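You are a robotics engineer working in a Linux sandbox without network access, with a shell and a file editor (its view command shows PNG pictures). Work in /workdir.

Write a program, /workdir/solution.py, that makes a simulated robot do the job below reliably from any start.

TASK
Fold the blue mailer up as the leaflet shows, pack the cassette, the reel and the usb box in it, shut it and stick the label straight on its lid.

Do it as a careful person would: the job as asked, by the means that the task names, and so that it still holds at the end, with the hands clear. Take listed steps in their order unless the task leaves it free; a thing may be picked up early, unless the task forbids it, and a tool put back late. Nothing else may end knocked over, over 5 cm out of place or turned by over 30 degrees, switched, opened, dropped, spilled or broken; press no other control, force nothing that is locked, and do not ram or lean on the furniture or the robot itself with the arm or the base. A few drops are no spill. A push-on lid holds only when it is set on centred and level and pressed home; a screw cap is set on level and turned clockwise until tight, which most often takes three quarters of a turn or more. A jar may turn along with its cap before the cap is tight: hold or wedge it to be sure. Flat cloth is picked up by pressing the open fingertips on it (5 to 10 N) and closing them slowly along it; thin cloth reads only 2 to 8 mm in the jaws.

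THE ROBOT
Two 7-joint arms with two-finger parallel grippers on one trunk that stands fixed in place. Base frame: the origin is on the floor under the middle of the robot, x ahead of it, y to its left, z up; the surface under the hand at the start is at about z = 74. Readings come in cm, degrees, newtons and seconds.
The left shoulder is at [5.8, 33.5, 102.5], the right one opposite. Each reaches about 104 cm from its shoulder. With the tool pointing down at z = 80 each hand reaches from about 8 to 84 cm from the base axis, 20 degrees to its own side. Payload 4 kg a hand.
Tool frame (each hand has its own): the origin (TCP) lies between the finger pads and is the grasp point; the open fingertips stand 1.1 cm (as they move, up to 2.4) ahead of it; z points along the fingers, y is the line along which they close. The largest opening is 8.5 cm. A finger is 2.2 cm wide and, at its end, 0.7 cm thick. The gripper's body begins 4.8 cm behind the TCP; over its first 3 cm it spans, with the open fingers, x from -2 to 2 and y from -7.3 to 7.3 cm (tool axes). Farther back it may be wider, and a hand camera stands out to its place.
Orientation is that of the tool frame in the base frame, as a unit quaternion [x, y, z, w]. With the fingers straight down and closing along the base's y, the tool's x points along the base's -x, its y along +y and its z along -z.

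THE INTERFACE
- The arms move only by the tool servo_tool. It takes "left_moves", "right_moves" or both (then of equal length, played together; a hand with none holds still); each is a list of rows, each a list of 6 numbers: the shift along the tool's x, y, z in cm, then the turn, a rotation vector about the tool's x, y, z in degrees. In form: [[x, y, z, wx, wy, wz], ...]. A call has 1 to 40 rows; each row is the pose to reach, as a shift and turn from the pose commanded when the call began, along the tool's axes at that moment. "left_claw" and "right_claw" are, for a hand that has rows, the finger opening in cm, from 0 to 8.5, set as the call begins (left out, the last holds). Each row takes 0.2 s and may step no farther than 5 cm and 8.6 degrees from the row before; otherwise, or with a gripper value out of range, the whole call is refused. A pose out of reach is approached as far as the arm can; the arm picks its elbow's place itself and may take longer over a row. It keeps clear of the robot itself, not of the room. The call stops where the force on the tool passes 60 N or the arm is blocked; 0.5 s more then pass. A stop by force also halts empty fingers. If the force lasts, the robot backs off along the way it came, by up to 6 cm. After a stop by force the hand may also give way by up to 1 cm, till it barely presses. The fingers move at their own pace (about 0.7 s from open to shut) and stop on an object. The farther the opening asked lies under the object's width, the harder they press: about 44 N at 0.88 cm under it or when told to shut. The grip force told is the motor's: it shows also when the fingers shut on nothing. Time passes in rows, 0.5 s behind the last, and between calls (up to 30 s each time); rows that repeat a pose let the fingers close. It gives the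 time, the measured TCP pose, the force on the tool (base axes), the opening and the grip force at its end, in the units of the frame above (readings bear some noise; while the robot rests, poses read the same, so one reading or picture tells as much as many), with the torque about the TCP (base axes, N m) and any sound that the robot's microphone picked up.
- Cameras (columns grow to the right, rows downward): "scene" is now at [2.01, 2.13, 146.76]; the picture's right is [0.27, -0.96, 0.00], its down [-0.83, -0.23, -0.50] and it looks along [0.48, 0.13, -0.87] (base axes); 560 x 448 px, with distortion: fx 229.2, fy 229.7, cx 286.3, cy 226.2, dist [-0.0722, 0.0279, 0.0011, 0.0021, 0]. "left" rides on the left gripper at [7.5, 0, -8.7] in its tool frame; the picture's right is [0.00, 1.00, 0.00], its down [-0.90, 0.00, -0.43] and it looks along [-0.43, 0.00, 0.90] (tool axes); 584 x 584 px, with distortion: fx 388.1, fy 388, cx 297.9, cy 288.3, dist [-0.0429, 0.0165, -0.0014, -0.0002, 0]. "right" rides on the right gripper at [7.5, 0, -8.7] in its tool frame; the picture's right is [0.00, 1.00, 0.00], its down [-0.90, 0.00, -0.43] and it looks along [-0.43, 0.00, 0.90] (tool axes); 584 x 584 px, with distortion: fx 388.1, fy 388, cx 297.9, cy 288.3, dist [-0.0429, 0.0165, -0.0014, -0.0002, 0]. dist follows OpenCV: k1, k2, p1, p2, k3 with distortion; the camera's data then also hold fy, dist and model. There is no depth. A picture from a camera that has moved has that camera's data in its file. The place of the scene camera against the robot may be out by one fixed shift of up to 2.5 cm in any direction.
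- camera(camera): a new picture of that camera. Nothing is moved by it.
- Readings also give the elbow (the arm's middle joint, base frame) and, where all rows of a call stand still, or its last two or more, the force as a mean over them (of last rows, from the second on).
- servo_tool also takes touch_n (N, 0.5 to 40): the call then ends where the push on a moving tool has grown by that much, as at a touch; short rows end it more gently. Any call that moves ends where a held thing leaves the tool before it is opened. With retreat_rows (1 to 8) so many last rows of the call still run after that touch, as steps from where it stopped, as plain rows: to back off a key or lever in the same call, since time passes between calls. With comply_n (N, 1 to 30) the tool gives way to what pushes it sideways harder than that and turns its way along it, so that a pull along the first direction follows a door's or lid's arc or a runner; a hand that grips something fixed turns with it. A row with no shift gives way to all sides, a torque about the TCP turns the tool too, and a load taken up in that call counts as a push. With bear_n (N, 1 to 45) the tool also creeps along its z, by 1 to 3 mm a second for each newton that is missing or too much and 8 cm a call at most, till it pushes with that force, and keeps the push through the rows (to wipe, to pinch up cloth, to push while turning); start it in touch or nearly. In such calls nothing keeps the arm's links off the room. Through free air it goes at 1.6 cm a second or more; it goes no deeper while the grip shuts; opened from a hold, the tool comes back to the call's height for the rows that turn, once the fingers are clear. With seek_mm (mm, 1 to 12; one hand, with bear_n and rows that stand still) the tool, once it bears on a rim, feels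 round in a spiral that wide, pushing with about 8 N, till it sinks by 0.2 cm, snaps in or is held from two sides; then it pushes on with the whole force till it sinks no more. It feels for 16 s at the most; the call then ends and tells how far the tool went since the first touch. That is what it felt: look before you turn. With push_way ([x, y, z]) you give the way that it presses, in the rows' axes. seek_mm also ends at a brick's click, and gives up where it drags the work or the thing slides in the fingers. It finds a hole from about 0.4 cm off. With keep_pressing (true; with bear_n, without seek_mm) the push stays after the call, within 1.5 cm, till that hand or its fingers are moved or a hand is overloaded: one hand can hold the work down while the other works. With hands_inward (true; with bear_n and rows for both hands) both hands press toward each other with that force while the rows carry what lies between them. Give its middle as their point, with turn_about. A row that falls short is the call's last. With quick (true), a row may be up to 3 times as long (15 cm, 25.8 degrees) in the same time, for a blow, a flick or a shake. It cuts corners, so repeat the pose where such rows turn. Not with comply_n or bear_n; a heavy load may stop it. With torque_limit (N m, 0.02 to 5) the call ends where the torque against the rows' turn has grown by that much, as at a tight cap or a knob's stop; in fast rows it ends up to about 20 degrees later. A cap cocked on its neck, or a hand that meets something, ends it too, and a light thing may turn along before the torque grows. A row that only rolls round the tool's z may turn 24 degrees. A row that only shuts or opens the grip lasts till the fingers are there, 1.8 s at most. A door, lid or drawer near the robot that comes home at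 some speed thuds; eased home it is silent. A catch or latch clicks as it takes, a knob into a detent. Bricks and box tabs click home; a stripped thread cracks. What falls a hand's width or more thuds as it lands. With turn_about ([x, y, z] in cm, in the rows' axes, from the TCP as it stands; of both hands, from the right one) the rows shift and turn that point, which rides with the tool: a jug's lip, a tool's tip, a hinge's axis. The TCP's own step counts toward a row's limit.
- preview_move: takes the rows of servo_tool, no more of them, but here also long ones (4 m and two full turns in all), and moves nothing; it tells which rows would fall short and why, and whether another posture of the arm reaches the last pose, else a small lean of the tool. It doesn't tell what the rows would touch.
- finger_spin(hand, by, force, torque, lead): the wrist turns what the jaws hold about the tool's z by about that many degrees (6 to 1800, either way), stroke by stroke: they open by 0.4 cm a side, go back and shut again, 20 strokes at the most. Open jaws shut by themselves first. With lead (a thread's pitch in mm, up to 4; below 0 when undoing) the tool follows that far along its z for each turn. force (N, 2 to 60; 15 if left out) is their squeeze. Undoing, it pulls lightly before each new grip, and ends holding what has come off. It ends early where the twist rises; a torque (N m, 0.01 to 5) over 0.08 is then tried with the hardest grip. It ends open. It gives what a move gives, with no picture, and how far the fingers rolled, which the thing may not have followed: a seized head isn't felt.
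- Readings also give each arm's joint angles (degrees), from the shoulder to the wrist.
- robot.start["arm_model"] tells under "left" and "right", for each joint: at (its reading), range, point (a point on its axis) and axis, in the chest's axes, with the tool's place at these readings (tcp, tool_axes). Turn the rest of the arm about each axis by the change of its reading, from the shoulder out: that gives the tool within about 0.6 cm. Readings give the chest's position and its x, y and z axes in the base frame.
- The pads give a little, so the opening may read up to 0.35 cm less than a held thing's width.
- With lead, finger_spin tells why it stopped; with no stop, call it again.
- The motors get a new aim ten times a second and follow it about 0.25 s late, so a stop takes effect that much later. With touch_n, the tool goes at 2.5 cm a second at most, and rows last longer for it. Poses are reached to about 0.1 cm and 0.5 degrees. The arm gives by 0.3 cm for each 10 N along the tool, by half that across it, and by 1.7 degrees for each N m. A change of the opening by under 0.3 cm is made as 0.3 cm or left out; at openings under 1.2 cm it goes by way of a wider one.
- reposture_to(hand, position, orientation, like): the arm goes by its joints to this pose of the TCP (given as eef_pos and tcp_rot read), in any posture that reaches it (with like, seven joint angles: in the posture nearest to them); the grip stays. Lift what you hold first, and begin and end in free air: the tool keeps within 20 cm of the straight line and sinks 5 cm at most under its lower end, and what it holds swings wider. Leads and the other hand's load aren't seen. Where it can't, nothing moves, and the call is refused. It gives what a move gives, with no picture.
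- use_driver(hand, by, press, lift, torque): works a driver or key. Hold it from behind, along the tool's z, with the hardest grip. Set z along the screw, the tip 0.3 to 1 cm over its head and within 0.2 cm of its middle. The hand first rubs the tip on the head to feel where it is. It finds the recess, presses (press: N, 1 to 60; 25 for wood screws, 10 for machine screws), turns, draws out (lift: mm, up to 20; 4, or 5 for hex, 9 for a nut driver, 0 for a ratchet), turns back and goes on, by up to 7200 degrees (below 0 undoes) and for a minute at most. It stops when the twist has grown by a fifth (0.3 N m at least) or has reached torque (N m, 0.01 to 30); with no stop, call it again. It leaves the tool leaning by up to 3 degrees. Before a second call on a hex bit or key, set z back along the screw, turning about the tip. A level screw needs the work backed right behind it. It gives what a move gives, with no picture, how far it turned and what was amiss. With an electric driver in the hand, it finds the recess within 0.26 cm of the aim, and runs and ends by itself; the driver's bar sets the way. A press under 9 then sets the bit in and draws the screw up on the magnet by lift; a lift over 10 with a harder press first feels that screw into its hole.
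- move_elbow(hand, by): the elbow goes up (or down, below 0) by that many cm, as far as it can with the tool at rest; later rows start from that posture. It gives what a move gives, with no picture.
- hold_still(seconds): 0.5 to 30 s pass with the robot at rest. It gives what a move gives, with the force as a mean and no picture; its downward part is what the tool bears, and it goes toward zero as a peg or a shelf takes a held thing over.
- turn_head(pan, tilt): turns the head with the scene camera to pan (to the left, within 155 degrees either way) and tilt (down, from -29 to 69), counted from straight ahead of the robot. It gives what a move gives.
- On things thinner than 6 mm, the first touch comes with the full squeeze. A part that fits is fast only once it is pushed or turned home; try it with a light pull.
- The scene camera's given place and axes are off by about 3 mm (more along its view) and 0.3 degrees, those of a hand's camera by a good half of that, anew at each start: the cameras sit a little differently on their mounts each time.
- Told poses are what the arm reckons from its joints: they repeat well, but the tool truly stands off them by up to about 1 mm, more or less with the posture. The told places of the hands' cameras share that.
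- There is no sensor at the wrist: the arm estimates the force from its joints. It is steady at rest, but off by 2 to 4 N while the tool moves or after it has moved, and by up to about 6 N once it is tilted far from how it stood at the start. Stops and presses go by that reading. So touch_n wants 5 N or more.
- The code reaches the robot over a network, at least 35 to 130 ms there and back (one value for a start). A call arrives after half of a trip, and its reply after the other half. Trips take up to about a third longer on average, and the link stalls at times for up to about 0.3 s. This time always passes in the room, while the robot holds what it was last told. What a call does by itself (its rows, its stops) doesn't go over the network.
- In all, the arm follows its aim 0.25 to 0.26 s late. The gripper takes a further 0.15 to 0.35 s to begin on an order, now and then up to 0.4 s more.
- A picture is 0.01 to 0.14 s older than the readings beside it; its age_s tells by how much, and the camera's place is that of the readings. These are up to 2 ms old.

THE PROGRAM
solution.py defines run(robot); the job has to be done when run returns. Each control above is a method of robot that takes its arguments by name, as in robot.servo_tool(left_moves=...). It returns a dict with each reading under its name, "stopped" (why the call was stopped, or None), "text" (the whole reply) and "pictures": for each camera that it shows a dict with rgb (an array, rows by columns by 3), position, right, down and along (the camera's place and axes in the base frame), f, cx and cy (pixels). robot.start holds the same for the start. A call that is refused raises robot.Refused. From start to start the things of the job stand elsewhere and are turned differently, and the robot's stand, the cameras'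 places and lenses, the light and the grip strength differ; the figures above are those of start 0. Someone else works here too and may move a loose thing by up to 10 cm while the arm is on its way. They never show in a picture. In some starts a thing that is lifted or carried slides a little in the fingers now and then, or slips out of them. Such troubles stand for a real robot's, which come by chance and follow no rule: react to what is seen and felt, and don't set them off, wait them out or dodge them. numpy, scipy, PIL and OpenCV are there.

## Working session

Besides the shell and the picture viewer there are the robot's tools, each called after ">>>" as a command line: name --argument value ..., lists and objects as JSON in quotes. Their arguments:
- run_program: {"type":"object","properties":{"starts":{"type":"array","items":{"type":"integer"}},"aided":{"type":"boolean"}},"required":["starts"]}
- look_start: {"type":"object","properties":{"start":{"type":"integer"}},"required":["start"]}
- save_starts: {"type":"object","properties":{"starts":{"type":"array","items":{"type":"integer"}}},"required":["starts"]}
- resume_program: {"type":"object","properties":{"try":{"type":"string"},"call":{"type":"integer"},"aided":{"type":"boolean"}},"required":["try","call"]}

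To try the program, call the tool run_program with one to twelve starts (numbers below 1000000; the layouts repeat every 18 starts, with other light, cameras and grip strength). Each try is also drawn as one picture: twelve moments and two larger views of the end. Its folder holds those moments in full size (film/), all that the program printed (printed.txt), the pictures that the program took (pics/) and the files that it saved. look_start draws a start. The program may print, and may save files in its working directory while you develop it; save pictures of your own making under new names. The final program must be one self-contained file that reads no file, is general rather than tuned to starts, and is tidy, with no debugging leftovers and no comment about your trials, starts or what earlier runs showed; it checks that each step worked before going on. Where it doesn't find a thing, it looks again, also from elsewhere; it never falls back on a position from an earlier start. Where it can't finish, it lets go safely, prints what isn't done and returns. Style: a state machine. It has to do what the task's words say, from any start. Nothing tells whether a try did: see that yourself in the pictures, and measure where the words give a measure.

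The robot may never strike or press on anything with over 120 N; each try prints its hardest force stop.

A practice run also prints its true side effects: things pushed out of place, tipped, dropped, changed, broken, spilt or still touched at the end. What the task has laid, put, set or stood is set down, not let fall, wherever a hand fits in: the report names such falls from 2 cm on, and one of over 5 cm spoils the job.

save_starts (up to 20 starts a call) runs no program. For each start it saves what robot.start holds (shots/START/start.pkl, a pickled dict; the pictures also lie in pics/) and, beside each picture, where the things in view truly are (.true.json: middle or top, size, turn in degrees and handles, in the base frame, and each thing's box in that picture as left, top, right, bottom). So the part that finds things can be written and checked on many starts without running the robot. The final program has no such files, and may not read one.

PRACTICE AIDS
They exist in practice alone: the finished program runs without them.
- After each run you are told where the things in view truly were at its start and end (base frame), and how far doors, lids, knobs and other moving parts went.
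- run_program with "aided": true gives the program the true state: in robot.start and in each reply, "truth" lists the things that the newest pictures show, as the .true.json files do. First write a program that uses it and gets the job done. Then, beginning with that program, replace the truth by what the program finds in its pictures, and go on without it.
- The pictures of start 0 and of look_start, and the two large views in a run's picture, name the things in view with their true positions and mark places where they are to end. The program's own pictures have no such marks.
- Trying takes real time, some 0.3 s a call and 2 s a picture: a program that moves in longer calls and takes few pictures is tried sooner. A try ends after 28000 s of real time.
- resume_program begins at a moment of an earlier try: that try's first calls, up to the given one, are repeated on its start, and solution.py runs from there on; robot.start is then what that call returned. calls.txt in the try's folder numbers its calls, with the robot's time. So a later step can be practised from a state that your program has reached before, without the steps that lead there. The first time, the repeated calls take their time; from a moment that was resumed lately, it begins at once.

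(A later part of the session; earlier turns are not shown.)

```bash
cd /workdir/src; cat h_job.py
```

```text
class Job(Worker):
    """The states. Each checks on the last look whether its step is done and then names the next; else it does the step and looks."""

    def survey(self):
        """find the mailer, the table and the label"""
        b = self.hands
        b.turn_head(3)
        self.go_home()
        scene = self.view('scene')
        M = search_mailer(scene, Mailer(50, 0, 0), np.arange(26, 76, 2.0), np.arange(-36, 32, 2.0), range(0, 360, 8), 1.6)
        M = search_mailer(scene, M, M.x + np.arange(-2, 2.1, 0.5), M.y + np.arange(-2, 2.1, 0.5), M.yaw + np.arange(-6, 7, 2), 0.6)
        rough, _ = fit_mailer([scene], M, {})
        views = []
        for hand, s in SIDE.items():
            for camera in 180, 90 * s:
                b.go(hand, viewing(hand, rough.point(*PIVOT), 35, (-6, -6 * s), camera), rest=1)
                views.append(self.view(hand))
            b.go(hand, b.raised(hand, 32), HOME[hand])
        M = search_mailer(views[0], rough, rough.x + np.arange(-4, 4.1, 0.5), rough.y + np.arange(-4, 4.1, 0.5), [rough.yaw], 0.6)
        M, _ = fit_mailer(views, M, {})
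        self.trims['scene'][:3] += scene.axes.T @ vec(M.x - rough.x, M.y - rough.y, 0)
        for _ in range(2):
            M, share = fit_mailer([scene] + views, M, {}, calibrate=True)
        if share < 0.7:
            raise Failed('the flat mailer was not found')
        self.mailer, self.table = M, Table(scene, M)
        self.places = self.table.places()
        return self.arrange,

    def arrange(self):
        """clear the items away and turn the blank square to the robot"""
        if len(self.items) < len(ITEMS):
            self.find_items()
            return self.arrange,
        if self.off_place(self.places[0], 1.0):
            path, hit = plan_slide(self.mailer, self.places[0], self.table, self.items)
        else:
            path, hit = pivot_of(self.mailer)[None], [name for name in self.items if name not in self.parked and self.in_the_way(name)]
        if hit:
            self.park(hit[0], path)
        elif len(path) > 1:
            self.slide(path)
        else:
            self.scene = None
            return self.open_up,
        return self.arrange,

    def in_the_way(self, name):
        """Whether the hands will work where an item lies, or won't get at it once the box stands."""
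        item = self.items[name]
        return work_gaps((self.mailer, self.places[1]), rim_of(name, *item)).min() < 0.2 or not best_grasp(name, *item, self.solids(name, self.places[1]), worst=20)

    def park(self, name, path):
        b = self.hands
        grasp = best_grasp(name, *self.items[name], self.solids(name)) or (0, 4, 0)
        solids = self.solids(name, self.places[1])
        for middle, yaw in parking_places(name, path, (mailer_at(path[-1]), self.places[1]), self.table, self.items):
            camera = best_grasp(name, middle, yaw, solids, grasp[1:2], (0,), 15)
            if camera:
                break
        else:
            raise Failed(f'there is no free place for the {name}')
        pitch, extra = self.take(name)
        p, R = holding(middle, camera[0], pitch, 0, name)
        start = b.aim['right']
        b.go('right', (start[0] + 3.5 * UP, start[1]), self.beside(start, 4), self.beside((p, R), 4), (p + 3.5 * UP, R), (p + (1 + extra) * UP, R), step=3)
        self.set_down((p + extra * UP, R))
        b.go('right', (p - 12 * R[:, 2], R))
        self.items[name] = middle, yaw
        self.parked = self.parked | {name} if len(path) == 1 else set()
        self.go_home()
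        self.scene = self.view('scene')

    def slide(self, path):
        """Moves the flat blank along as much of the path as the hands reach, caged by a fingertip in two opposite nooks."""
        b = self.hands
        count, nook = stroke(path)

        def fingers(hand, pivot, z, out=0.0):
            M, at = mailer_at(pivot), SIDE[hand] * nook
            return M.tip_at(*(at + out * np.sign(at))[:2], z, M.tool(0, 0, -90 * np.sign(at[1])))
        first, last = path[0], path[count - 1]
        b.both(*[[b.raised(h, 22), fingers(h, first, 22, 0.8), fingers(h, first, 1.5, 0.8), fingers(h, first, 0.4, 0.8), fingers(h, first, -0.2, 0.8)] for h in SIDE], (0, 0), rest=2)
        z = {hand: self.floor(hand) - 0.12 for hand in SIDE}
        b.both(*[[fingers(h, first, z[h], 0.8)] + [fingers(h, pivot, z[h]) for pivot in path[:count]] for h in SIDE], step=10, rest=1)
        b.both(*[[fingers(h, last, z[h], 0.5), fingers(h, last, 3, 0.5), fingers(h, last, 18)] for h in SIDE])
        self.items = {name: item for name, item in self.items.items() if not rides(self.mailer, item[0])}
        self.mailer = mailer_at(last)
        self.look()

    def open_up(self):
        """get the lid and the front wall off the table"""
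        b, M = self.hands, self.mailer
        if M.folds['back'] > 6 and M.folds['front'] > 12:
            return self.back_wall,
        self.expected = {'front': 22, 'base': 11, 'back': 11}
        far, near, R = M.tool(8, 0, 90), M.tool(0, 0), M.tool(0, -ramp(M.x, (43, 47), (22, 30)))
        flat = M.folded({'front': 0, 'back': 0})
        b.both([M.tip_at(-6, -13, 15, near), M.tip_at(-2.6, -14.2, 5, near)], [M.tip_at(14, 6, 20, far), M.tip_at(-2.6, 9, 8, far)])
        self.hold('right', -2.6, 9, far, 28, (0, -5))
        if M.folds['back'] <= 6:
            edge = lambda a: flat.folded({'base': a}).edge_push('front', -2.6, -12.12, (1, 0), near, 0.05)
            self.pry('left', edge, M.way(0, 1), 12, (1, 2, 3.5, 5.5, 8, 11, 15, 20, 25, 30, 36, 42))
            b.go('left', M.tip_at(-2.6, -12, 12, near))
        arc = lambda a: flat.folded({'front': a}).edge_push('front', -3.5, -12.12, (1, 0), R, 2.0)
        b.go('left', M.tip_at(-3.5, -15, 9, near), M.tip_at(-3.5, -15, 4, R), M.tip_at(-3.5, -14, 0.2, R), arc(28), step=3)
        self.let_go('right', M.tip_at(-2.6, 9, 4, far), M.tip_at(4, 1, 4, far))
        self.hold('right', 4, 0, far)
        b.go('left', *map(arc, (35, 42, 52)), rest=3)
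        b.go('left', arc(38), M.tip_at(-3.5, -16, 3, R), M.tip_at(-6, -15, 10, R))
        self.let_go('right', M.tip_at(6, 0, 12, far))
        self.look()
        return self.open_up,

    def behind_lid(self, hand):
        """The way from beside the box to behind its standing lid."""
        M, s = self.mailer, SIDE[hand]
        return [M.tip_at(22 * s, 0, 17, M.tool(30 * s, 0, -90 - 90 * s)), M.tip_at(22 * s, 8, 15, M.tool(40 * s, 10, 90)), M.tip_at(19 * s, 16, 14, M.tool(55 * s, 20, 90))]

    def back_wall(self):
        """fold the back wall up"""
        b, M = self.hands, self.mailer
        now = M.folds['back']
        if now > 80:
            return self.front_wall,
        self.expected = {'base': 0, 'back': 92, 'lid': -20, 'left back ear': -43, 'right back ear': -43}
        tilt = ramp(self.table.far - M.x, (30, 37), (-33, -5))

        def raise_lid(a):
            R = M.tool(ramp(a, (20, 70), (40, 50)), ramp(a, (20, 80), (tilt, 16)), 90)
            return M.folded({'back': a, 'lid': 0, 'tuck': 0}).edge_push('tuck', 7.8, 24.5, (0, 1), R, 2.0)

        def push_lid(a, height=5.4):
            R = M.tool(ramp(a, (112, 140), (50, 15)), ramp(a, (90, 120, 140), (20, 8, 12)), 90)
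            return M.folded({'back': a, 'lid': -max(0, a - 128) * 1.1}).face_push('back', ramp(a, (112, 140), (6.5, 3.5)), 5.65 + height, R)
        holder = M.tool(-10, -41)
        if now < 50:
            start = raise_lid(now - 3)
            b.go('right', M.tip_at(17, 12, 20, start[1]), (start[0] + M.way(5, 0, 8), start[1]), (start[0] + M.way(5, 0, 0), start[1]))
            sweep = [*map(raise_lid, np.arange(now - 3, 81, 6)), push_lid(86, 17), push_lid(90, 13)]
        else:
            b.go('right', *self.behind_lid('right'))
            sweep = [push_lid(now - 25, 13), push_lid(now, 13), push_lid(90, 13)]
        self.hold('left', -4, -3.3, holder, via=[M.tip_at(-6, -4, 9, holder), M.tip_at(-4, -3.3, 4, holder)])
        b.go('right', *sweep, push_lid(94, 10), push_lid(102, 9), push_lid(110, 7), *map(push_lid, (116, 124, 130, 135, 140, 145, 150, 155, 160, 165)))
        b.wait(3)
        b.go('right', push_lid(171), push_lid(177))
        b.wait(9)
        p, R = push_lid(78, 9)
        b.go('right', *map(push_lid, (165, 150, 135, 120)), push_lid(105, 6), push_lid(92, 7), (p, R), (p + M.way(3, 5, 2), R), *self.behind_lid('right')[::-1])
        self.let_go('left', M.tip_at(-4, -3.3, 4, holder), M.tip_at(-8, -5, 12, holder))
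        self.look()
        return self.back_wall,

    def front_wall(self):
        """fold the front wall up"""
        b, M = self.hands, self.mailer
        now = M.folds['front']
        if now > 80:
            return self.ear, 'left', 'front'
        self.expected = {'front': 90, 'left front ear': -43, 'right front ear': -43}
        holder, low = M.tool(16, -14), M.tool(0, -18)
        self.hold('right', 4.2, 2.4, holder, 25, via=[M.tip_at(6, -2, 14, holder), M.tip_at(4.2, 2, 3, holder)])

        def arc(a):
            return M.folded({'front': a}).edge_push('front', -6.3, -12.12, (1, 0), M.tool(-ramp(a, (30, 90), (0, 10)), -ramp(a, (90, 125), (18, 5))), 1.4)
        b.go('left', M.tip_at(-8, -14.5, 12, low), M.tip_at(-6, -14.5, 5, low), M.tip_at(-6, -14.5, 0.2 + now / 20 * (now > 35), low), *map(arc, [*np.linspace(now + 2, 130, 11), *range(135, 166, 5)]))
        b.wait(3)
        b.go('left', arc(171))
        b.wait(6)
        b.go('left', *map(arc, (160, 150, 135, 115, 95, 75)), M.tip_at(-6, -12, 8, low), M.tip_at(-14, -10, 14, low))
        self.let_go('right', M.tip_at(4.2, 1.5, 6, holder), M.tip_at(7, -2, 14, holder))
        self.look()
        return self.front_wall,

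    def ear(self, hand, wall):
        """fold the ears in"""
        b, M, s = self.hands, self.mailer, SIDE[hand]
        ear = f'{hand} {wall} ear'
        now = M.folds[ear]
        if now > 76:
            return (self.ear, hand, 'back') if wall == 'front' else (self.ear, 'right', 'front') if hand == 'left' else (self.square, 'right')

        self.expected = {ear: 88}

        def arc(a, gap=0.0):
            if wall == 'back':
                R = M.tool(s * ramp(a, (10, 60, 90, 150), (48, 38, 30, 22)), ramp(a, (0, 60, 150), (-13, -10, -14)), -90 - s * ramp(a, (0, 60), (45, 0)))
                x, y = ramp(a, (10, 60), (13.4, 12.8)), ramp(a, (10, 60), (9, 8.4))
            else:
                R = M.tool(s * ramp(a, (0, 90), (8, 20)), ramp(a, (100, 150), (0, 6)))
                x, y = ramp(a, (20, 60), (13.2, 12.8)), -8.4
            return M.folded({ear: a}).face_push(ear, s * x, y, R, gap)
        self.hold_tray(other(hand))
        p, R = arc(now, 1.5)
        b.go(hand, M.tip_at(20 * s, -2, 14, R), (p + M.way(5 * s, 0, 6), R), (p + M.way(2.2 * s, 0, 0.5), R), (p, R), *map(arc, np.arange(now + 6, 148, 13)), arc(154))
        b.wait(5)
        b.go(hand, *map(arc, (140, 125, 105, 85, 70)), M.tip_at(16 * s, 0, 4, M.tool(30 * s, -5)), M.tip_at(18 * s, -3, 14, M.tool(30 * s, -5)))
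        self.leave_tray(other(hand))
        self.look()
        return self.ear, hand, wall

    def square(self, side):
        """stand the front and back walls square"""
        b, M = self.hands, self.mailer
        if min(M.folds['back'], M.folds['front']) > 87.5:
            return self.pry_side, side
        self.expected = {'back': 91, 'front': 90, 'lid': -10}
        self.hold_tray('left')
        if M.folds['back'] <= 89:
            R = M.tool(55, 22, 90)
            push = lambda a, gap=0.0: M.folded({'back': 81 + a / 3, 'lid': -21 + a}).face_push('lid', 6, 20, R, gap)
            clear = M.face_push('lid', 6, 20, R, 2)
            b.go('right', *self.behind_lid('right'), clear, push(10), push(18), push(26), rest=3)
            b.go('right', push(15), push(0, 2), *self.behind_lid('right')[::-1])
        if M.folds['front'] <= 89:
            R = M.tool(28, -4)
            push = lambda a, gap=0.0: M.folded({'front': a}).face_push('front', 7.6, -10.9, R, gap)
            b.go('right', M.tip_at(18, -7, 14, R), M.tip_at(14, -9, 8, R), push(M.folds['front'] - 3, 1.5), push(85), push(93), rest=2)
            b.go('right', push(80, 1.5), M.tip_at(16, -8, 10, R))
        self.leave_tray('left')
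        self.look()
        return self.square, side

    def pry_side(self, hand):
        """get a side wall off the table"""
        b, M, s = self.hands, self.mailer, SIDE[hand]
        outer, top, inner = (f'{hand} {name}' for name in ('outer', 'top', 'inner'))
        if M.point(22.7 * s, 0, 0, inner)[2] > TABLE + 1.4:
            return self.raise_side, hand
        self.expected = {top: 4, inner: 16}
        self.hold_tray(other(hand))
        R = M.tool(0, 0, 90 + 90 * s)
        b.go(hand, M.tip_at(23 * s, -3, 15, M.tool(0, 0)), M.tip_at(24.5 * s, 0, 10, M.tool(0, 0, -90 - 45 * s)), M.tip_at(24.5 * s, 0, 3, R))
        self.pry(hand, lambda g: M.folded({outer: 0, top: g / 2, inner: g / 2}).edge_push(inner, 22.7 * s, 0, (0, s), R, 0.05), M.way(-s, 0), 11, (2, 5, 9, 14, 21, 28, 36, 44, 52))
        b.go(hand, M.tip_at(25 * s, 0, 6, R), M.tip_at(23 * s, -3, 14, M.tool(0, 0)))
        self.leave_tray(other(hand))
        self.look()
        return self.pry_side, hand

    def raise_side(self, hand):
        """fold a side wall up"""
        b, M, s = self.hands, self.mailer, SIDE[hand]
        outer, top, inner = (f'{hand} {name}' for name in ('outer', 'top', 'inner'))
        if M.folds[outer] > 25:
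            return self.roll_side, hand
        self.expected = {outer: 37, top: 4, inner: 18}

        def up(a, overlap=2.0):
            return M.folded({outer: a, top: a / 6, inner: 18 + min(a / 2, 15)}).edge_push(inner, 22.7 * s, 0, (0, s), M.tool(s * ramp(a, (10, 60), (35, 50)), 0), overlap)
        self.hold_tray(other(hand))
        R = up(0)[1]
        b.go(hand, M.tip_at(25 * s, 0, 14, R), M.tip_at(25 * s, 0, 5, R), M.tip_at(24 * s, 0, 0.25, R), up(0, 1.4), up(4, 1.5), up(9, 1.7), *map(up, range(16, 73, 8)), rest=5)
        b.go(hand, up(55), up(38), M.tip_at(22 * s, 0, 8, M.tool(55 * s, 0)), M.tip_at(22 * s, -2, 15, M.tool(40 * s, 0)))
        self.leave_tray(other(hand))
        self.look()
        return self.raise_side, hand

    def roll_side(self, hand):
        """roll an inner wall over till its tabs click"""
        b, M, s = self.hands, self.mailer, SIDE[hand]
        outer, top, inner = (f'{hand} {name}' for name in ('outer', 'top', 'inner'))
        if M.folds[outer] > 82 and M.folds[top] + M.folds[inner] > 168:
            locked = {name: 90 for name in (outer, top, inner, f'{hand} back ear', f'{hand} front ear')}
            self.mailer = M.folded(locked)
            self.fixed |= {*locked, *('front', 'back') * (hand == 'left')}
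            return (self.make_room,) if hand == 'right' else (self.pack,)
        self.expected = {outer: 90, top: 90, inner: 90}
        bent = lambda a, g: M.folded({outer: a, top: min(g / 2, 42), inner: g - min(g / 2, 42)})

        def push(a, g, gap=0.0):
            R = turn(M.way(0, 1), 55 * s) @ M.tool(0, -10)
            y = np.sign(R[:, 1] @ M.way(-s, 0)) * (3.6 + ramp(a + g, (120, 145), (0.7, 0)))
            return bent(a, g).face_push(inner, 21.2 * s, 2.2, R, gap, tip=vec(0, y, tip_length(7.2)))

        def pinch(g, height, tilt):
            S = bent(90, g)
            span = S.point(21.2 * s, 0, 0, inner) - S.point((9.32 + height) * s, 0, 0, outer)
            lean = math.degrees(math.atan2(max(span[2], 0), span @ M.way(-s, 0))) if g < 150 else 0
            R = turn(M.way(0, 1), s * lean) @ M.tool(0, -tilt)
            w = abs(span @ R[:, 1])
            return S.face_push(outer, (9.32 + height) * s, 2.2, R, tip=vec(0, np.sign(R[:, 1] @ M.way(s, 0)) * w / 2, tip_length(w))), w
        self.hold_tray(other(hand))
        now = M.folds[outer], M.folds[top] + M.folds[inner]
        p, R = push(*now, 2)
        b.go(hand, (p + M.way(2 * s, -2, 10), R), (p + M.way(0.7 * s, 0, 3), R), claw=7.2)
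        b.go(hand, (p, R), *[push(a, g) for a, g in (now, (48, 30), (60, 40), (74, 48), (87, 55)) if a >= min(now[0], 87)])
        for g, height, tilt in (65, 4.2, 10), (80, 4.2, 10), (95, 4.2, 10), (110, 4.2, 10), (125, 4.0, 14), (140, 3.2, 22), (155, 2.7, 33), (168, 2.4, 33):
            pose, w = pinch(g, height, tilt)
            b.go(hand, pose, claw=w, rest=1)
            if g == 95:
                self.leave_tray(other(hand))
        (p, R), _ = pinch(180, 2.2, 33)
        p = p + M.way(-0.2 * s, 0)
        b.go(hand, (p, R), claw=1.3, rest=3)
        down = lambda z, force: b.pushing(hand, (vec(p[0], p[1], TABLE + z), R), -force * UP)
        b.heard = ''
        for _ in range(5):
            b.go(hand, down(3.5, 8), down(3.45, 18), rest=2)
            b.go(hand, b.aim[hand], claw=0, rest=4)
            b.go(hand, down(3.45, 5), claw=1.6, rest=3)
            b.go(hand, down(3.4, 15), down(3.28, 28), rest=4)
            if 'click' in b.heard:
                break
        b.go(hand, (p, R), claw=2.5, rest=3)
        b.go(hand, (p - 8 * R[:, 2] + 2 * UP, R), (p - 8 * R[:, 2] + M.way(8 * s, 0, 8), R))
        self.look()
        return self.roll_side, hand

    def make_room(self):
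        """move the tray so that the left hand gets at its side"""
        if not self.off_place(self.places[1], 1.6):
            return self.square, 'left'
        self.shift('right', self.places[1].folded(self.mailer.folds))
        return self.make_room,

    def pack(self):
        """pack the cassette, the reel and the usb box"""
        b, M = self.hands, self.mailer
        todo = [name for name in PACKING if name not in self.packed]
        if not todo:
            return self.tuck,
        name = todo[0]
        if name not in self.items or not self.scene:
            self.find_items()
            self.packed += [name for name in todo if name not in self.items and self.in_box(name)]
            return self.pack,
        x, layer = PACKING[name]
        pitch, extra = self.take(name)
        middle = M.point(x, 0.35, CARD + (layer + 1) * ITEM_HEIGHT + extra)
        p, R = holding(middle, M.yaw - 90, pitch, 0, name)
        start, over = b.aim['right'], (vec(*p[:2], TABLE + 11) + M.way(0, -pitch / 12), R)
        b.go('right', (start[0] + 3.5 * UP, start[1]), self.beside(start, 4), self.beside(over, 5), self.beside(over, 9.6), over, step=3)
        self.set_down((p, R), 2.2)
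        self.packed.append(name)
        if name == 'usb box':
            R = M.tool(0, -4)
            b.go('right', M.tip_at(x, 0.35, 3.2, R))
            b.go('right', M.tip_at(1.2, 0.35, 3.2, R), claw=0, rest=3)
            b.go('right', M.tip_at(1.2, 0.35, 1, R), M.tip_at(-1.7, 0.35, 1, R), M.tip_at(-0.7, 0.35, 1, R), step=1.5)
        b.go('right', (b.aim['right'][0] - 9 * R[:, 2], R))
        self.look()
        return self.pack,

    def tuck(self):
        """fold the lid's tuck flap"""
        b, M = self.hands, self.mailer
        now = M.folds['tuck']
        if now > 52:
            return self.wing, 'right'
        self.expected = {'tuck': 64}

        def pinch(a, out=0.0):
            S = M.folded({'tuck': a})
            P = S.frame('tuck')[0]
            R = facing(-P[:, 0] * math.cos(0.4) - P[:, 1] * math.sin(0.4), P[:, 1])
            return S.point(5.2, 25.3, CARD / 2, 'tuck') - (tip_length(0.3) + out) * R[:, 2], R
        self.grip_wall('left')
        b.go('right', M.tip_at(18, 2, 20, M.tool(40, 0, 180)), pinch(now, 6), pinch(now), claw=3.5)
        b.go('right', pinch(now), claw=0, rest=3)
        b.go('right', *map(pinch, np.arange(now + 7, 110, 7)), pinch(110))
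        b.wait(5)
        b.go('right', *map(pinch, np.linspace(110, 68, 6)))
        b.go('right', pinch(68), claw=2.5, rest=3)
        b.go('right', pinch(68, 6), pinch(68, 11))
        self.leave_wall('left')
        self.look()
        return self.tuck,

    def wing(self, hand):
        """fold the lid's wings"""
        b, M, s = self.hands, self.mailer, SIDE[hand]
        wing = f'{hand} wing'
        now = M.folds[wing]
        if now > 92:
            return (self.wing, 'left') if hand == 'right' else (self.shut,)
        self.expected = {wing: 101}
        out, up, front = (M.frame('lid')[0] * (s, 1, 1)).T
        R = facing(-0.8 * out - 0.3 * front - 0.52 * up, up)
        y = np.sign(R[:, 1] @ front)

        def sweep(a, reach, w, gap=0.0):
            S = M.folded({wing: a})
            n = R.T @ S.frame(wing)[0][:, 2]
            return S.face_push(wing, (8.18 + reach) * s, 18.2, R, gap + 1.1 * abs(n[0]), tip=vec(0, y * (w / 2 + 0.7 * (n[1] * y > 0)), tip_length(w)))
        away = lambda p: (p + 12 * out + 9 * front + 3 * UP, M.tool(40 * s, 0, 90 + 90 * s))
        self.grip_wall(other(hand))
        p, _ = sweep(now, 4.6, 5.6, 2.5 if now < 45 else 1)
        b.go(hand, away(p), (p + 3.5 * out + UP, R), (p, R), claw=5.6)
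        b.go(hand, *[sweep(a, ramp(a, (45, 100), (4.6, 4.2)), 5.6) for a in np.arange(now, 108, 14)], sweep(114, 4.2, 5.6))
        closing = [(128, 3.8, 4), (143, 3.4, 2.4), (158, 3.2, 1.3)]
        for a, reach, w in closing:
            b.go(hand, sweep(a, reach, w), claw=w, rest=1)
        b.wait(6)
        for a, reach, w in closing[1::-1]:
            b.go(hand, sweep(a, reach, w), claw=w)
        p, _ = sweep(90, 4.2, 5.6)
        b.go(hand, sweep(110, 4.2, 5.6), (p, R), (p + 5 * out, R), away(p), claw=5.6)
        self.leave_wall(other(hand))
        self.look()
        return self.wing, hand

    def shut(self):
        """shut the lid with its flaps inside"""
        b, M = self.hands, self.mailer
        now = M.folds['lid']
        if now + M.folds['back'] > 177:
            return self.fetch_label,
        self.expected = {'lid': 90, 'tuck': 88}

        def straddle(lid, up=0.0):
            S = M.folded({'lid': lid, 'tuck': ramp(lid, (35, 53), (107, 123))})
            R = M.tool(0, -ramp(lid, (-12, 30, 60), (-7, 8, 22)), 180)
            across = R[:, 1] * np.sign(R[:, 1] @ M.way(0, -1))
            back, fore = S.frame('lid')[0], S.frame('tuck')[0]
            a, c = (S.point(0, 23.06, CARD / 2, 'lid') - P[:, 2] * CARD / 2 for P in (back, fore))
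            down = np.linalg.lstsq(np.array([back[:, 1], fore[:, 1]]).T, 4.7 * across - (c - a), rcond=None)[0][0]
            return a - down * back[:, 1] + across * 4.7 / 2 - (tip_length(4.7) + up) * R[:, 2], R

        def push(lid, w):
            R = M.tool(0, -ramp(lid, (65, 85), (22, 0)), 180)
            return M.folded({'lid': lid}).face_push('lid', 0, 19.4, R, tip=vec(0, np.sign(R[:, 1] @ M.way(0, 1)) * w / 2, tip_length(w)))
        R = M.tool(-38, 24, 90)
        stop = lambda gap, z=2.5: (M.point(0, 5.8 + gap, z) - R @ corner(R, M.way(0, -1)), R)
        around = [M.tip_at(-20, 0, 20, M.tool(-25, 0, 0)), M.tip_at(-15, 10, 17, M.tool(-35, 15, 70)), M.tip_at(-7, 11, 9, R), stop(3.5, 4), stop(1.5)]
        p, Rp = straddle(now - 3, 5.5)
        b.go('right', (p + M.way(14, -3, 2), M.tool(15, 0, 180)), (p, Rp), straddle(now - 3, 3), claw=4.7)
        b.go('right', straddle(now - 3), step=1)
        b.go('right', *map(straddle, np.arange(now + 2, 33, 5)), straddle(max(now, 35)))
        b.go('left', *around)
        b.go('left', stop(-0.1), step=1, rest=1)
        for lid in 41, 49, 54, 58, 62, 66:
            b.go('right', straddle(lid))
        b.go('right', push(66, 5.8), claw=5.8, rest=2)
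        b.go('right', push(69, 5.8), push(72, 5.8))
        b.go('right', push(72, 7), claw=7, rest=2)
        b.go('right', *[push(lid, 7) for lid in (76, 80, 83, 86, 90, 92)], b.pushing('right', push(92, 7), -10 * UP), rest=1)
        b.wait(6)
        p, Rp = push(90, 7)
        b.go('right', (p + 5 * UP, Rp), (p + M.way(10, 0, 12), Rp))
        b.go('left', *around[::-1])
        self.look()
        return self.shut,

    def by_feeder(self):
        return label_grip(vec(48, max(self.mailer.y + 8, 0), TABLE + 19), -85, self.skew)

    def fetch_label(self):
        """take the label off the feeder"""
        b = self.hands
        self.go_home()
        found = self.table.label_place(self.view('scene')) or self.table.label
        if not found:
            raise Failed('the label was not found')
        b.go('left', viewing('left', found[0], 34, (0, -8), -135), rest=1)
        middle, yaw, score = fit_slab([self.view('left')], LABEL, 0, found[0], 3, found[1] + np.arange(-15, 16, 5))
        if score < 0.45:
            raise Failed('the label was not seen on the feeder')
        self.skew = float(np.clip(-100 - yaw, -8, 0))
        grip = lambda up, out=0.0: label_grip(middle + up * UP, yaw, self.skew, out=out)
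        b.both([b.raised('left', 32), HOME['left']], [self.by_feeder(), grip(10, 4.5), grip(0.4, 4.5)], (0, 2.6))
        b.go('right', grip(0.4), step=2, rest=1)
        b.go('right', grip(0.7), claw=0, rest=5)
        b.go('right', grip(8), step=0.7)
        b.go('right', grip(10), self.by_feeder(), step=2, rest=1)
        if fit_slab([self.view('scene')], LABEL, 0, middle, 0.6, [yaw])[2] > 0.3:
            raise Failed('the label stayed on the feeder')
        return self.lay_label,

    def label_on_lid(self, height):
        """How far the left hand's camera sees the label, this high over the lid, shifted and turned from where it belongs."""
        M, view = self.mailer, self.view('left')
        goal = M.point(*LABEL_AT) + height * UP
        middle, yaw, score = fit_slab([view], LABEL, 0, goal, 3, M.yaw + np.arange(-24, 25, 4))
        inside = middle + along_outline(0.8 * LABEL, 1)[0] @ turn(UP, yaw)[:, :2].T
        if score < 0.25 or view.plan(view.blue, inside).mean() > 0.25:
            raise Failed('the label is not seen on the lid')
        return middle - goal, yaw - M.yaw

    def over_label(self):
        return viewing('left', self.mailer.point(*LABEL_AT), 26, (-6, 10), -120)

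    def lay_label(self):
        """lay the label straight on the lid"""
        b, M = self.hands, self.mailer
        middle, yaw = M.point(*LABEL_AT), M.yaw
        grip = lambda up, roll=0.0, out=0.0: label_grip(middle + (1 + up) * UP, yaw, self.skew, roll, out)
        b.both([self.over_label()], [grip(9), grip(9, 14)], step=3, rest=3)
        for last in False, False, True:
            b.go('right', grip(6, 14), step=2)
            b.go('right', grip(1, 14), grip(0.4, 7), grip(0), step=0.6, rest=2)
            off, turned = self.label_on_lid(0.65)
            if last or (np.linalg.norm(off) < 0.35 and abs(turned) < 2):
                break
            b.go('right', grip(1, 14), grip(6, 14), step=1)
            middle, yaw = middle - off, yaw - turned
        R = M.tool(-20, 5, 0)
        on = M.tip_at(1, 0.5, LABEL_AT[2], R)
        b.go('left', (on[0] + 8 * UP, R), (on[0] + 2 * UP, R))
        b.press('left', on, -UP, 10)
        b.go('right', grip(0.4), claw=1.2, rest=5)
        b.go('right', grip(0.4, 0, 5), step=0.7)
        b.go('right', grip(10, 0, 8))
        self.let_go('left', (on[0] + 10 * UP, R))
        self.look()
        return self.rub_label,

    def rub_label(self):
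        """rub the label down"""
        b, M = self.hands, self.mailer
        left, right, (x, _, z) = M.tool(-35, 0), M.tool(35, 0), LABEL_AT
        on = M.tip_at(-6.5, 0, z, left)
        b.go('left', (on[0] + 8 * UP, left), (on[0] + UP, left))
        z += (b.press('left', on, -UP, 16) - on[0])[2]
        for y in 0, 1.8, -1.8, 3.5, -3.5:
            start, end = (M.tip_at(x + dx, y, z, right) for dx in (-4.3, 4.6))
            b.go('right', (start[0] + 2 * UP, right))
            b.go('right', start, *[b.pushing('right', pose, -8 * UP) for pose in (start, start, end, end)], step=1.2)
            b.go('right', (end[0] + 2 * UP, right))
        b.go('right', b.raised('right', 16))
        self.let_go('left', (on[0] + 10 * UP, left))
        self.expected = {'lid': 90}
        self.look()
        return self.finish,

    def finish(self):
        """check the lid and the label, and stand clear"""
        M = self.mailer
        if M.folds['lid'] + M.folds['back'] < 175:
            return self.rub_label,
        self.hands.go('left', self.over_label(), rest=1)
        off, turned = self.label_on_lid(0)
        self.go_home()
        if np.linalg.norm(off) > 1 or abs(turned) > 5:
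            print('Not done: the label does not lie straight in its place on the lid.')
        return None

    def recover(self, state):
        """get the hands clear and find the mailer again"""
        self.back_off()
        self.go_home()
        if self.mailer:
            self.look()
        return state


def run(robot):
    job = Job(robot)
    state, visits = (job.survey,), Counter()
    while state:
        step, *args = state
        visits[state] += 1
        if visits[state] > (16 if step in (job.arrange, job.pack) else 7):
            print(f'Not done: could not {step.__doc__}; the steps after it were left out.')
            return
        try:
            state = step(*args)
        except (Failed, robot.Refused) as trouble:
            print(f'Trying to {step.__doc__}: {trouble}')
            if step != job.recover:
                state = job.recover, state
```

```bash
cd /workdir/src; cat c_mailer.py d_sight.py
```

```text
CARD = 0.3


def mailer_panels():
    """The blank as name: (parent, point on the crease, its axis, outline). X runs along the box, Y toward the lid."""
    def strip(x, y0, y1):
        return [(-x, y0), (x, y0), (x, y1), (-x, y1)]
    tuck = [(7.8, 23.06), (7.8, 26.6), (7.5, 27.75), (6.65, 28.6), (5.5, 28.9)]
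    panels = {'base': (None, (0, 5.65), (-1, 0), strip(9.32, -5.65, 5.65)),
              'front': ('base', (0, -5.65), (-1, 0), strip(9.1, -12.12, -5.65)),
              'back': ('base', (0, 5.65), (1, 0), strip(9.1, 5.65, 12.14)),
              'lid': ('back', (0, 12.14), (1, 0), strip(8.18, 12.14, 23.06)),
              'tuck': ('lid', (0, 23.06), (1, 0), tuck + [(-x, y) for x, y in tuck[::-1]])}
    ear = [(9.0, 6.0), (14.2, 6.0), (14.2, 10.35), (11.7, 11.75), (9.0, 11.9)]
    sides = {'outer': ('base', [(9.32, -5.8), (15.83, -5.8), (15.83, 5.8), (9.32, 5.8)]),
             'top': ('outer', [(15.83, -5.35), (16.5, -5.35), (16.5, 5.35), (15.83, 5.35)]),
             'inner': ('top', [(16.5, -5.33), (22.7, -5.05), (22.7, 5.05), (16.5, 5.33)]),
             'back ear': ('back', ear),
             'front ear': ('front', [(x, -y) for x, y in ear]),
             'wing': ('lid', [(8.18, 12.3), (9.6, 12.7), (11.0, 13.65), (12.4, 15.1), (13.75, 17.05), (13.75, 20.4), (8.18, 22.35)])}
    for hand, s in SIDE.items():
        for name, (parent, outline) in sides.items():
            panels[f'{hand} {name}'] = (f'{hand} {parent}' if parent in sides else parent, (s * outline[0][0], 0), (0, -s),
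                                        [(s * x, y) for x, y in outline])
    return {name: (parent, vec(*at, CARD / 2), vec(*axis, 0), np.array(outline, float))
            for name, (parent, at, axis, outline) in panels.items()}


PANELS = mailer_panels()


class Mailer:
    """Where the mailer lies and how far each crease is folded."""

    def __init__(self, x, y, yaw, folds=None):
        self.x, self.y, self.yaw = x, y, yaw
        self.folds = {name: 0.0 for name in PANELS}
        self.folds.update(folds or {})
        self.known = None

    def folded(self, folds):
        return Mailer(self.x, self.y, self.yaw, {**self.folds, **folds})

    def frames(self):
        """For each panel, the axes and origin that take a point of the flat blank to where the panel now has it."""
        if self.known is None:
            done = {None: (turn(UP, self.yaw), vec(self.x, self.y, TABLE))}
            for name, (parent, at, axis, _) in PANELS.items():
                (R0, t0), R = done[parent], turn(axis, self.folds[name])
                done[name] = R0 @ R, t0 + R0 @ (at - R @ at)
            self.known = tuple(map(np.array, zip(*list(done.values())[1:])))
        return self.known

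    def frame(self, panel='base'):
        return tuple(part[list(PANELS).index(panel)] for part in self.frames())

    def point(self, x, y, z=0.0, panel='base'):
        R, t = self.frame(panel)
        return R @ vec(x, y, z) + t

    def tool(self, lean_x, lean_y, camera=-90):
        return turn(UP, self.yaw) @ tool(lean_x, lean_y, camera)

    def tip_at(self, x, y, z, R, opening=0.0):
        """The pose with the lowest point of the fingertips at this place of the mailer's frame."""
        return self.point(x, y, z) - R @ corner(R, -UP, opening), R

    def way(self, x, y, z=0.0):
        return turn(UP, self.yaw) @ vec(x, y, z)

    def face_push(self, panel, x, y, R, gap=0.0, tip=None):
        """The pose in which the fingertips touch the panel's outer face at this point of the blank."""
        if tip is None:
            tip = corner(R, self.frame(panel)[0][:, 2])
        return self.point(x, y, -gap, panel) - R @ tip, R

    def edge_push(self, panel, x, y, along, R, overlap, gap=0.0, opening=0.0):
        """The pose in which the panel's edge lies on the side of the shut fingers, this far up from their tips.

        Where the tips would then pass through the panel, they touch its face instead."""
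        P = self.frame(panel)[0]
        edge, inward, z = self.point(x, y, 0, panel), P[:, 2], R[:, 2]
        outward = P @ vec(along[1], -along[0], 0)
        toward = unit(np.cross(P @ vec(*along, 0), z))
        toward *= np.sign(toward @ (inward - outward))
        depth = z @ inward
        if depth > 0:
            z, toward = unit(z - depth * inward), inward
        p = edge + overlap * z - gap * toward - R @ corner(R, toward, opening)
        sunk = TABLE - 0.05 - (p + R @ corner(R, -UP, opening))[2]
        return p + max(sunk, 0) / R[2, 2] * R[:, 2], R


class View:
    """One picture, with its camera and the balls that stand for the arms at that moment."""

    def __init__(self, camera, picture, balls, trims):
        self.camera, self.balls, self.trims = camera, balls, trims
        self.rgb = cv2.GaussianBlur(picture['rgb'].astype(np.float32), (0, 0), 0.6)
        red, blue = self.rgb[..., 0], self.rgb[..., 2]
        self.blue = np.clip(((blue - red) / (blue + red + 25) - 0.15) / 0.2, 0, 1)
        self.told = vec(*picture['position'])
        self.axes = np.array([picture['right'], picture['down'], picture['along']], float).T
        self.focal = vec(picture['f'], picture.get('fy', picture['f']))
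        self.middle = vec(picture['cx'], picture['cy'])
        self.dist = picture.get('dist', [0] * 5)

    @property
    def eye(self):
        return self.told + self.axes @ self.trims[self.camera][:3]

    def rays(self, points):
        d = (points - self.eye) @ (self.axes @ turn(self.trims[self.camera][3:6], 1))
        return np.clip(d[..., :2] / np.maximum(d[..., 2:], 0.1), -2, 2)

    def pixels(self, points):
        x, y = np.moveaxis(self.rays(points), -1, 0)
        k1, k2, p1, p2, k3 = self.dist
        r = x * x + y * y
        bent = np.stack([x * k + 2 * p1 * x * y + p2 * (r + 2 * x * x), y * k + p1 * (r + 2 * y * y) + 2 * p2 * x * y], -1)
        return bent * self.focal + self.middle

    def shows(self, points):
        """Which points lie in the picture with no part of the robot before them."""
        uv = self.pixels(points)
        inside = ((uv > 5) & (uv < vec(*self.blue.shape[::-1]) - 6)).all(-1)
        if self.camera != 'scene':
            inside &= self.rays(points)[..., 1] < 0.06
        d, c = points - self.eye, self.balls[:, :3] - self.eye
        length = np.linalg.norm(d, axis=-1, keepdims=True)
        along = d / length @ c.T
        nearest = np.clip(along, 0, length)
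        return inside & ((c * c).sum(1) - 2 * along * nearest + nearest ** 2 > self.balls[:, 3] ** 2).all(-1)

    def plan(self, image, grid):
        """The image as it falls on these points."""
        return sample(image, self.pixels(grid))


def sample(image, uv):
    flat = uv.reshape(-1, uv.shape[-2], 2).astype(np.float32)
    parts = [cv2.remap(image, flat[k:k + 30000], None, cv2.INTER_LINEAR) for k in range(0, len(flat), 30000)]
    return np.concatenate(parts).reshape(uv.shape[:-1] + image.shape[2:])


def along_outline(outline, spacing):
    """Evenly spread points of a convex outline and the outward normals there."""
    points, normals = [], []
    for a, b in zip(outline, np.roll(outline, -1, 0)):
        n = max(1, round(np.linalg.norm(b - a) / spacing))
        normal = unit((b[1] - a[1], a[0] - b[0]))
        points += [a + (b - a) * (k + 0.5) / n for k in range(n)]
        normals += [normal * np.sign(normal @ (a - outline.mean(0)))] * n
    return np.array(points), np.array(normals)


def depth_in(outline, points):
    """How far points lie inside a convex outline (below 0: outside)."""
    at, normals = along_outline(outline, 1e3)
    return ((at * normals).sum(1) - points[..., :2] @ normals.T).min(-1)


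def mailer_edges():
    """Points along all the panels' borders: panel, place, outward normal, and the crease they lie on ('' for none)."""
    rows = []
    for k, (name, (_, _, _, outline)) in enumerate(PANELS.items()):
        for p, n in zip(*along_outline(outline, 0.8)):
            crease = ''
            for part, (parent, _, _, shape) in PANELS.items():
                if (parent == name or part == PANELS[name][0]) and depth_in(shape, p + 0.15 * n) > 0:
                    crease = part if parent == name else name
            rows.append((k, (*p, 0), (*n, 0), crease))
    return tuple(map(np.array, zip(*rows)))


EDGE_PANEL, EDGE_AT, EDGE_OUT, EDGE_CREASE = mailer_edges()


def covered(frames, eye, points, slack):
    """Whether a panel lies on the way from the eye to each point, at least this far before it."""
    hit = np.zeros(len(points), bool)
    length = np.linalg.norm(points - eye, axis=1)
    for (R, t), (_, _, _, outline) in zip(zip(*frames), PANELS.values()):
        a, d = (eye - t) @ R, (points - eye) @ R
        k = (CARD / 2 - a[2]) / np.where(abs(d[:, 2]) < 1e-6, 1e-6, d[:, 2])
        hit |= (k > 0) & ((1 - k) * length > slack) & (depth_in(outline, a + k[:, None] * d) > -0.12)
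    return hit


class Contour:
    """The edges of the mailer that a view should show."""

    def __init__(self, mailer, view):
        self.view = view
        frames = mailer.frames()
        R = frames[0][EDGE_PANEL]
        turned = lambda v: np.einsum('nij,nj->ni', R, v)
        middle = turned(EDGE_AT + (0, 0, CARD / 2)) + frames[1][EDGE_PANEL]
        sight = middle - view.eye
        reach = np.linalg.norm(sight, axis=1)
        tangent = turned(np.cross(UP, EDGE_OUT))
        across = np.cross(tangent, sight / reach[:, None])
        size = np.linalg.norm(across, axis=1)
        across *= (np.sign((across * turned(EDGE_OUT)).sum(1)) / np.maximum(size, 1e-6))[:, None]
        face = CARD / 2 * (1 + np.sign((across * R[:, :, 2]).sum(1)))
        points = middle + (face - CARD / 2)[:, None] * R[:, :, 2]
        bent = np.array([not c or abs(mailer.folds[c]) > 35 for c in EDGE_CREASE])
        rim = ~covered(frames, view.eye, points + 0.45 * across, -1e3)
        keep = (size > 0.25) & (bent | rim) & view.shows(points) & ~covered(frames, view.eye, points + 0.15 * across, 0.7)
        self.panel, self.local = EDGE_PANEL[keep], (EDGE_AT + face[:, None] * UP)[keep]
        self.points, self.across, self.rim, self.size = points[keep], across[keep], rim[keep], size[keep]
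        self.uv = view.pixels(self.points)
        step = (view.pixels(self.points + 0.1 * self.across) - self.uv) * 10
        line = view.pixels(self.points + 0.1 * tangent[keep]) - self.uv
        normal = line[:, ::-1] * (1, -1) / np.linalg.norm(line, axis=1, keepdims=True)
        scale = (step * normal).sum(1)
        self.normal, self.scale = normal * np.sign(scale)[:, None], abs(scale)

    def shifts(self, mailer):
        """How far, in cm across the line of sight, each edge point would move with the mailer standing so."""
        R, t = mailer.frames()
        uv = self.view.pixels(np.einsum('nij,nj->ni', R[self.panel], self.local) + t[self.panel])
        return ((uv - self.uv) * self.normal).sum(1) / self.scale + self.view.trims[self.view.camera][6]

    def measure(self, reach):
        """Where the picture has each edge, in cm outward, and how much that counts."""
        pitch = 0.12 if self.view.camera == 'scene' else 0.05
        n, side = round(reach / pitch), 5
        s = np.arange(-n - side, n + side + 1) * pitch
        uv = self.uv[:, None] + s[:, None] * (self.normal * self.scale[:, None])[:, None]
        rgb, blue = sample(self.view.rgb, uv), sample(self.view.blue, uv)
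        at = lambda a, k: a[:, side + k:a.shape[1] - side + k]
        slope = np.linalg.norm(rgb[:, 3:] - rgb[:, :-3], axis=2)
        before, here, after = (slope[:, side - 2 + k:side - 1 + k + 2 * n] + slope[:, side - 1 + k:side + k + 2 * n] for k in (-1, 0, 1))
        contrast = np.linalg.norm(at(rgb, 3) - at(rgb, -3), axis=2) / (np.maximum(at(rgb, 3), at(rgb, -3)).max(2) + 30)
        inner = np.maximum(at(blue, -side), at(blue, -3))
        worth = np.where(self.rim[:, None], 1 - at(blue, side), 0.4) * inner * np.clip(contrast / 0.3, 0, 1) ** 2
        worth *= (here >= before) & (here > after)
        places = s[side:-side] + pitch * np.clip((after - before) / (4 * here - 2 * before - 2 * after + 1e-6), -0.5, 0.5)
        best = (worth * np.exp(-0.5 * (places / (0.6 * reach)) ** 2)).argmax(1)
        rows = np.arange(len(best))
        return places[rows, best], worth[rows, best] * self.size


def fit_mailer(views, mailer, loose, spread=(1.0, 1.0, 3.0), calibrate=False):
    """Fits the mailer's place and the folds named in loose (name: spread) to the edges in the views.

    With calibrate, the cameras' trims are fitted too. Returns the mailer and the share of its outline that was found."""
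    trims = views[0].trims
    cameras = sorted({v.camera for v in views}) if calibrate else []
    first = np.concatenate([(mailer.x, mailer.y, mailer.yaw), [mailer.folds[n] for n in loose], np.zeros(7 * len(cameras))])
    sigma = np.concatenate([spread, list(loose.values()), *[TRIM_SPREAD[c] for c in cameras]])
    x = np.concatenate([first[:3 + len(loose)], *[trims[c] for c in cameras]])

    def state(x):
        trims.update(zip(cameras, x[3 + len(loose):].reshape(-1, 7)))
        return Mailer(*x[:3], {**mailer.folds, **dict(zip(loose, x[3:]))})
    for reach in (1.6, 1.2, 0.8, 0.6, 0.45, 0.35):
        contours = [Contour(state(x), v) for v in views]
        found, worth = map(np.concatenate, zip(*[c.measure(reach) for c in contours]))
        rim = np.concatenate([c.rim for c in contours])
        noise = np.concatenate([np.full(len(c.rim), 0.5 if c.view.camera == 'scene' else 0.3) for c in contours])
        shifts = lambda m: np.concatenate([c.shifts(m) for c in contours])
        now = shifts(state(x))
        J = np.array([(shifts(state(x + 0.01 * e)) - now) / 0.01 for e in np.eye(len(x))]).T
        dx = np.zeros(len(x))
        for _ in range(5):
            miss = found - now - J @ dx
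            w = worth * (rim | (reach < 1)) / noise ** 2 / (1 + (miss / (0.35 * reach)) ** 2)
            dx = np.linalg.solve(J.T * w @ J + np.diag(sigma ** -2.0), J.T @ (w * (found - now)) + (first - x) / sigma ** 2)
        x = x + dx
    return state(x), float(np.mean(((worth > 0.15) & (abs(miss) < 0.25))[rim])) if rim.any() else 0.0


def search_mailer(view, mailer, xs, ys, yaws, margin):
    """The place among these at which the mailer's outline best parts blue from not blue."""
    best = -np.inf, mailer
    shifts = np.stack(np.meshgrid(xs - mailer.x, ys - mailer.y, [0.0], indexing='ij'), -1).reshape(-1, 1, 3)
    for yaw in yaws:
        c = Contour(Mailer(mailer.x, mailer.y, yaw, mailer.folds), view)
        some = np.flatnonzero(c.rim)[::2]
        if len(some) > 10:
            inner, outer = (view.plan(view.blue, c.points[some] + k * c.across[some] + shifts) for k in (-margin, margin))
            score = (inner - outer).mean(1)
            if score.max() > best[0]:
                dx, dy, _ = shifts[score.argmax(), 0]
                best = score.max(), Mailer(mailer.x + dx, mailer.y + dy, yaw, mailer.folds)
    return best[1]


def agreement(views, mailer):
    """How well the edges in the views bear out the mailer standing so."""
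    total = 0
    for contour in (Contour(mailer, view) for view in views):
        found, worth = contour.measure(0.8)
        apart = np.linalg.norm(contour.uv[:, None] - contour.uv, axis=2) / contour.scale
        crowd = np.exp(-(apart / 0.6) ** 2).sum(1)
        total += ((worth * np.exp(-(found / 0.6) ** 2) - np.where(contour.rim, 0.35, 0.04)) / crowd).sum()
    return total


def find_mailer(views, before, expected, fixed):
    """The mailer as the views show it, after a step that may have moved it and should have given the expected folds."""
    def best(tries, likeliest):
        return max(tries, key=lambda m: agreement(views, m) + (m is likeliest))

    def fit(m):
        loose = {name: 12.0 if name in expected else 4.0 for name, fold in m.folds.items() if name in expected or (abs(fold) > 3 and name not in fixed)}
        return fit_mailer(views, m, loose)
    mailer = before.folded(expected)
    for reach in 5, 16:
        steps = np.linspace(-reach, reach, 21)
        near = search_mailer(views[0], mailer, mailer.x + steps, mailer.y + steps, mailer.yaw + 3 * steps[::1 + (reach < 10)], reach / 8)
        mailer = best([mailer, fit_mailer(views, near, {})[0]], mailer)
        if expected:
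            part = lambda k: mailer.folded({name: before.folds[name] + k * (a - before.folds[name]) for name, a in expected.items()})
            mailer = best([mailer, *map(part, np.arange(0, 1, 0.06))], mailer)
        mailer, share = fit(mailer)
        for name, a in expected.items():
            angles = np.arange(min(a, before.folds[name]) - 12, max(a, before.folds[name]) + 24, 6)
            other_way = best([mailer] + [mailer.folded({name: angle}) for angle in angles], mailer)
            if other_way is not mailer:
                mailer, share = fit(other_way)
        if share > 0.6:
            return mailer
    raise Failed('the mailer was not found')


TRIM_SPREAD = {'scene': (1.5, 1.5, 1.5, 0.3, 0.3, 0.3, 0.1), **{h: (0.17, 0.17, 0.25, 0.17, 0.17, 0.17, 0.03) for h in SIDE}}
```

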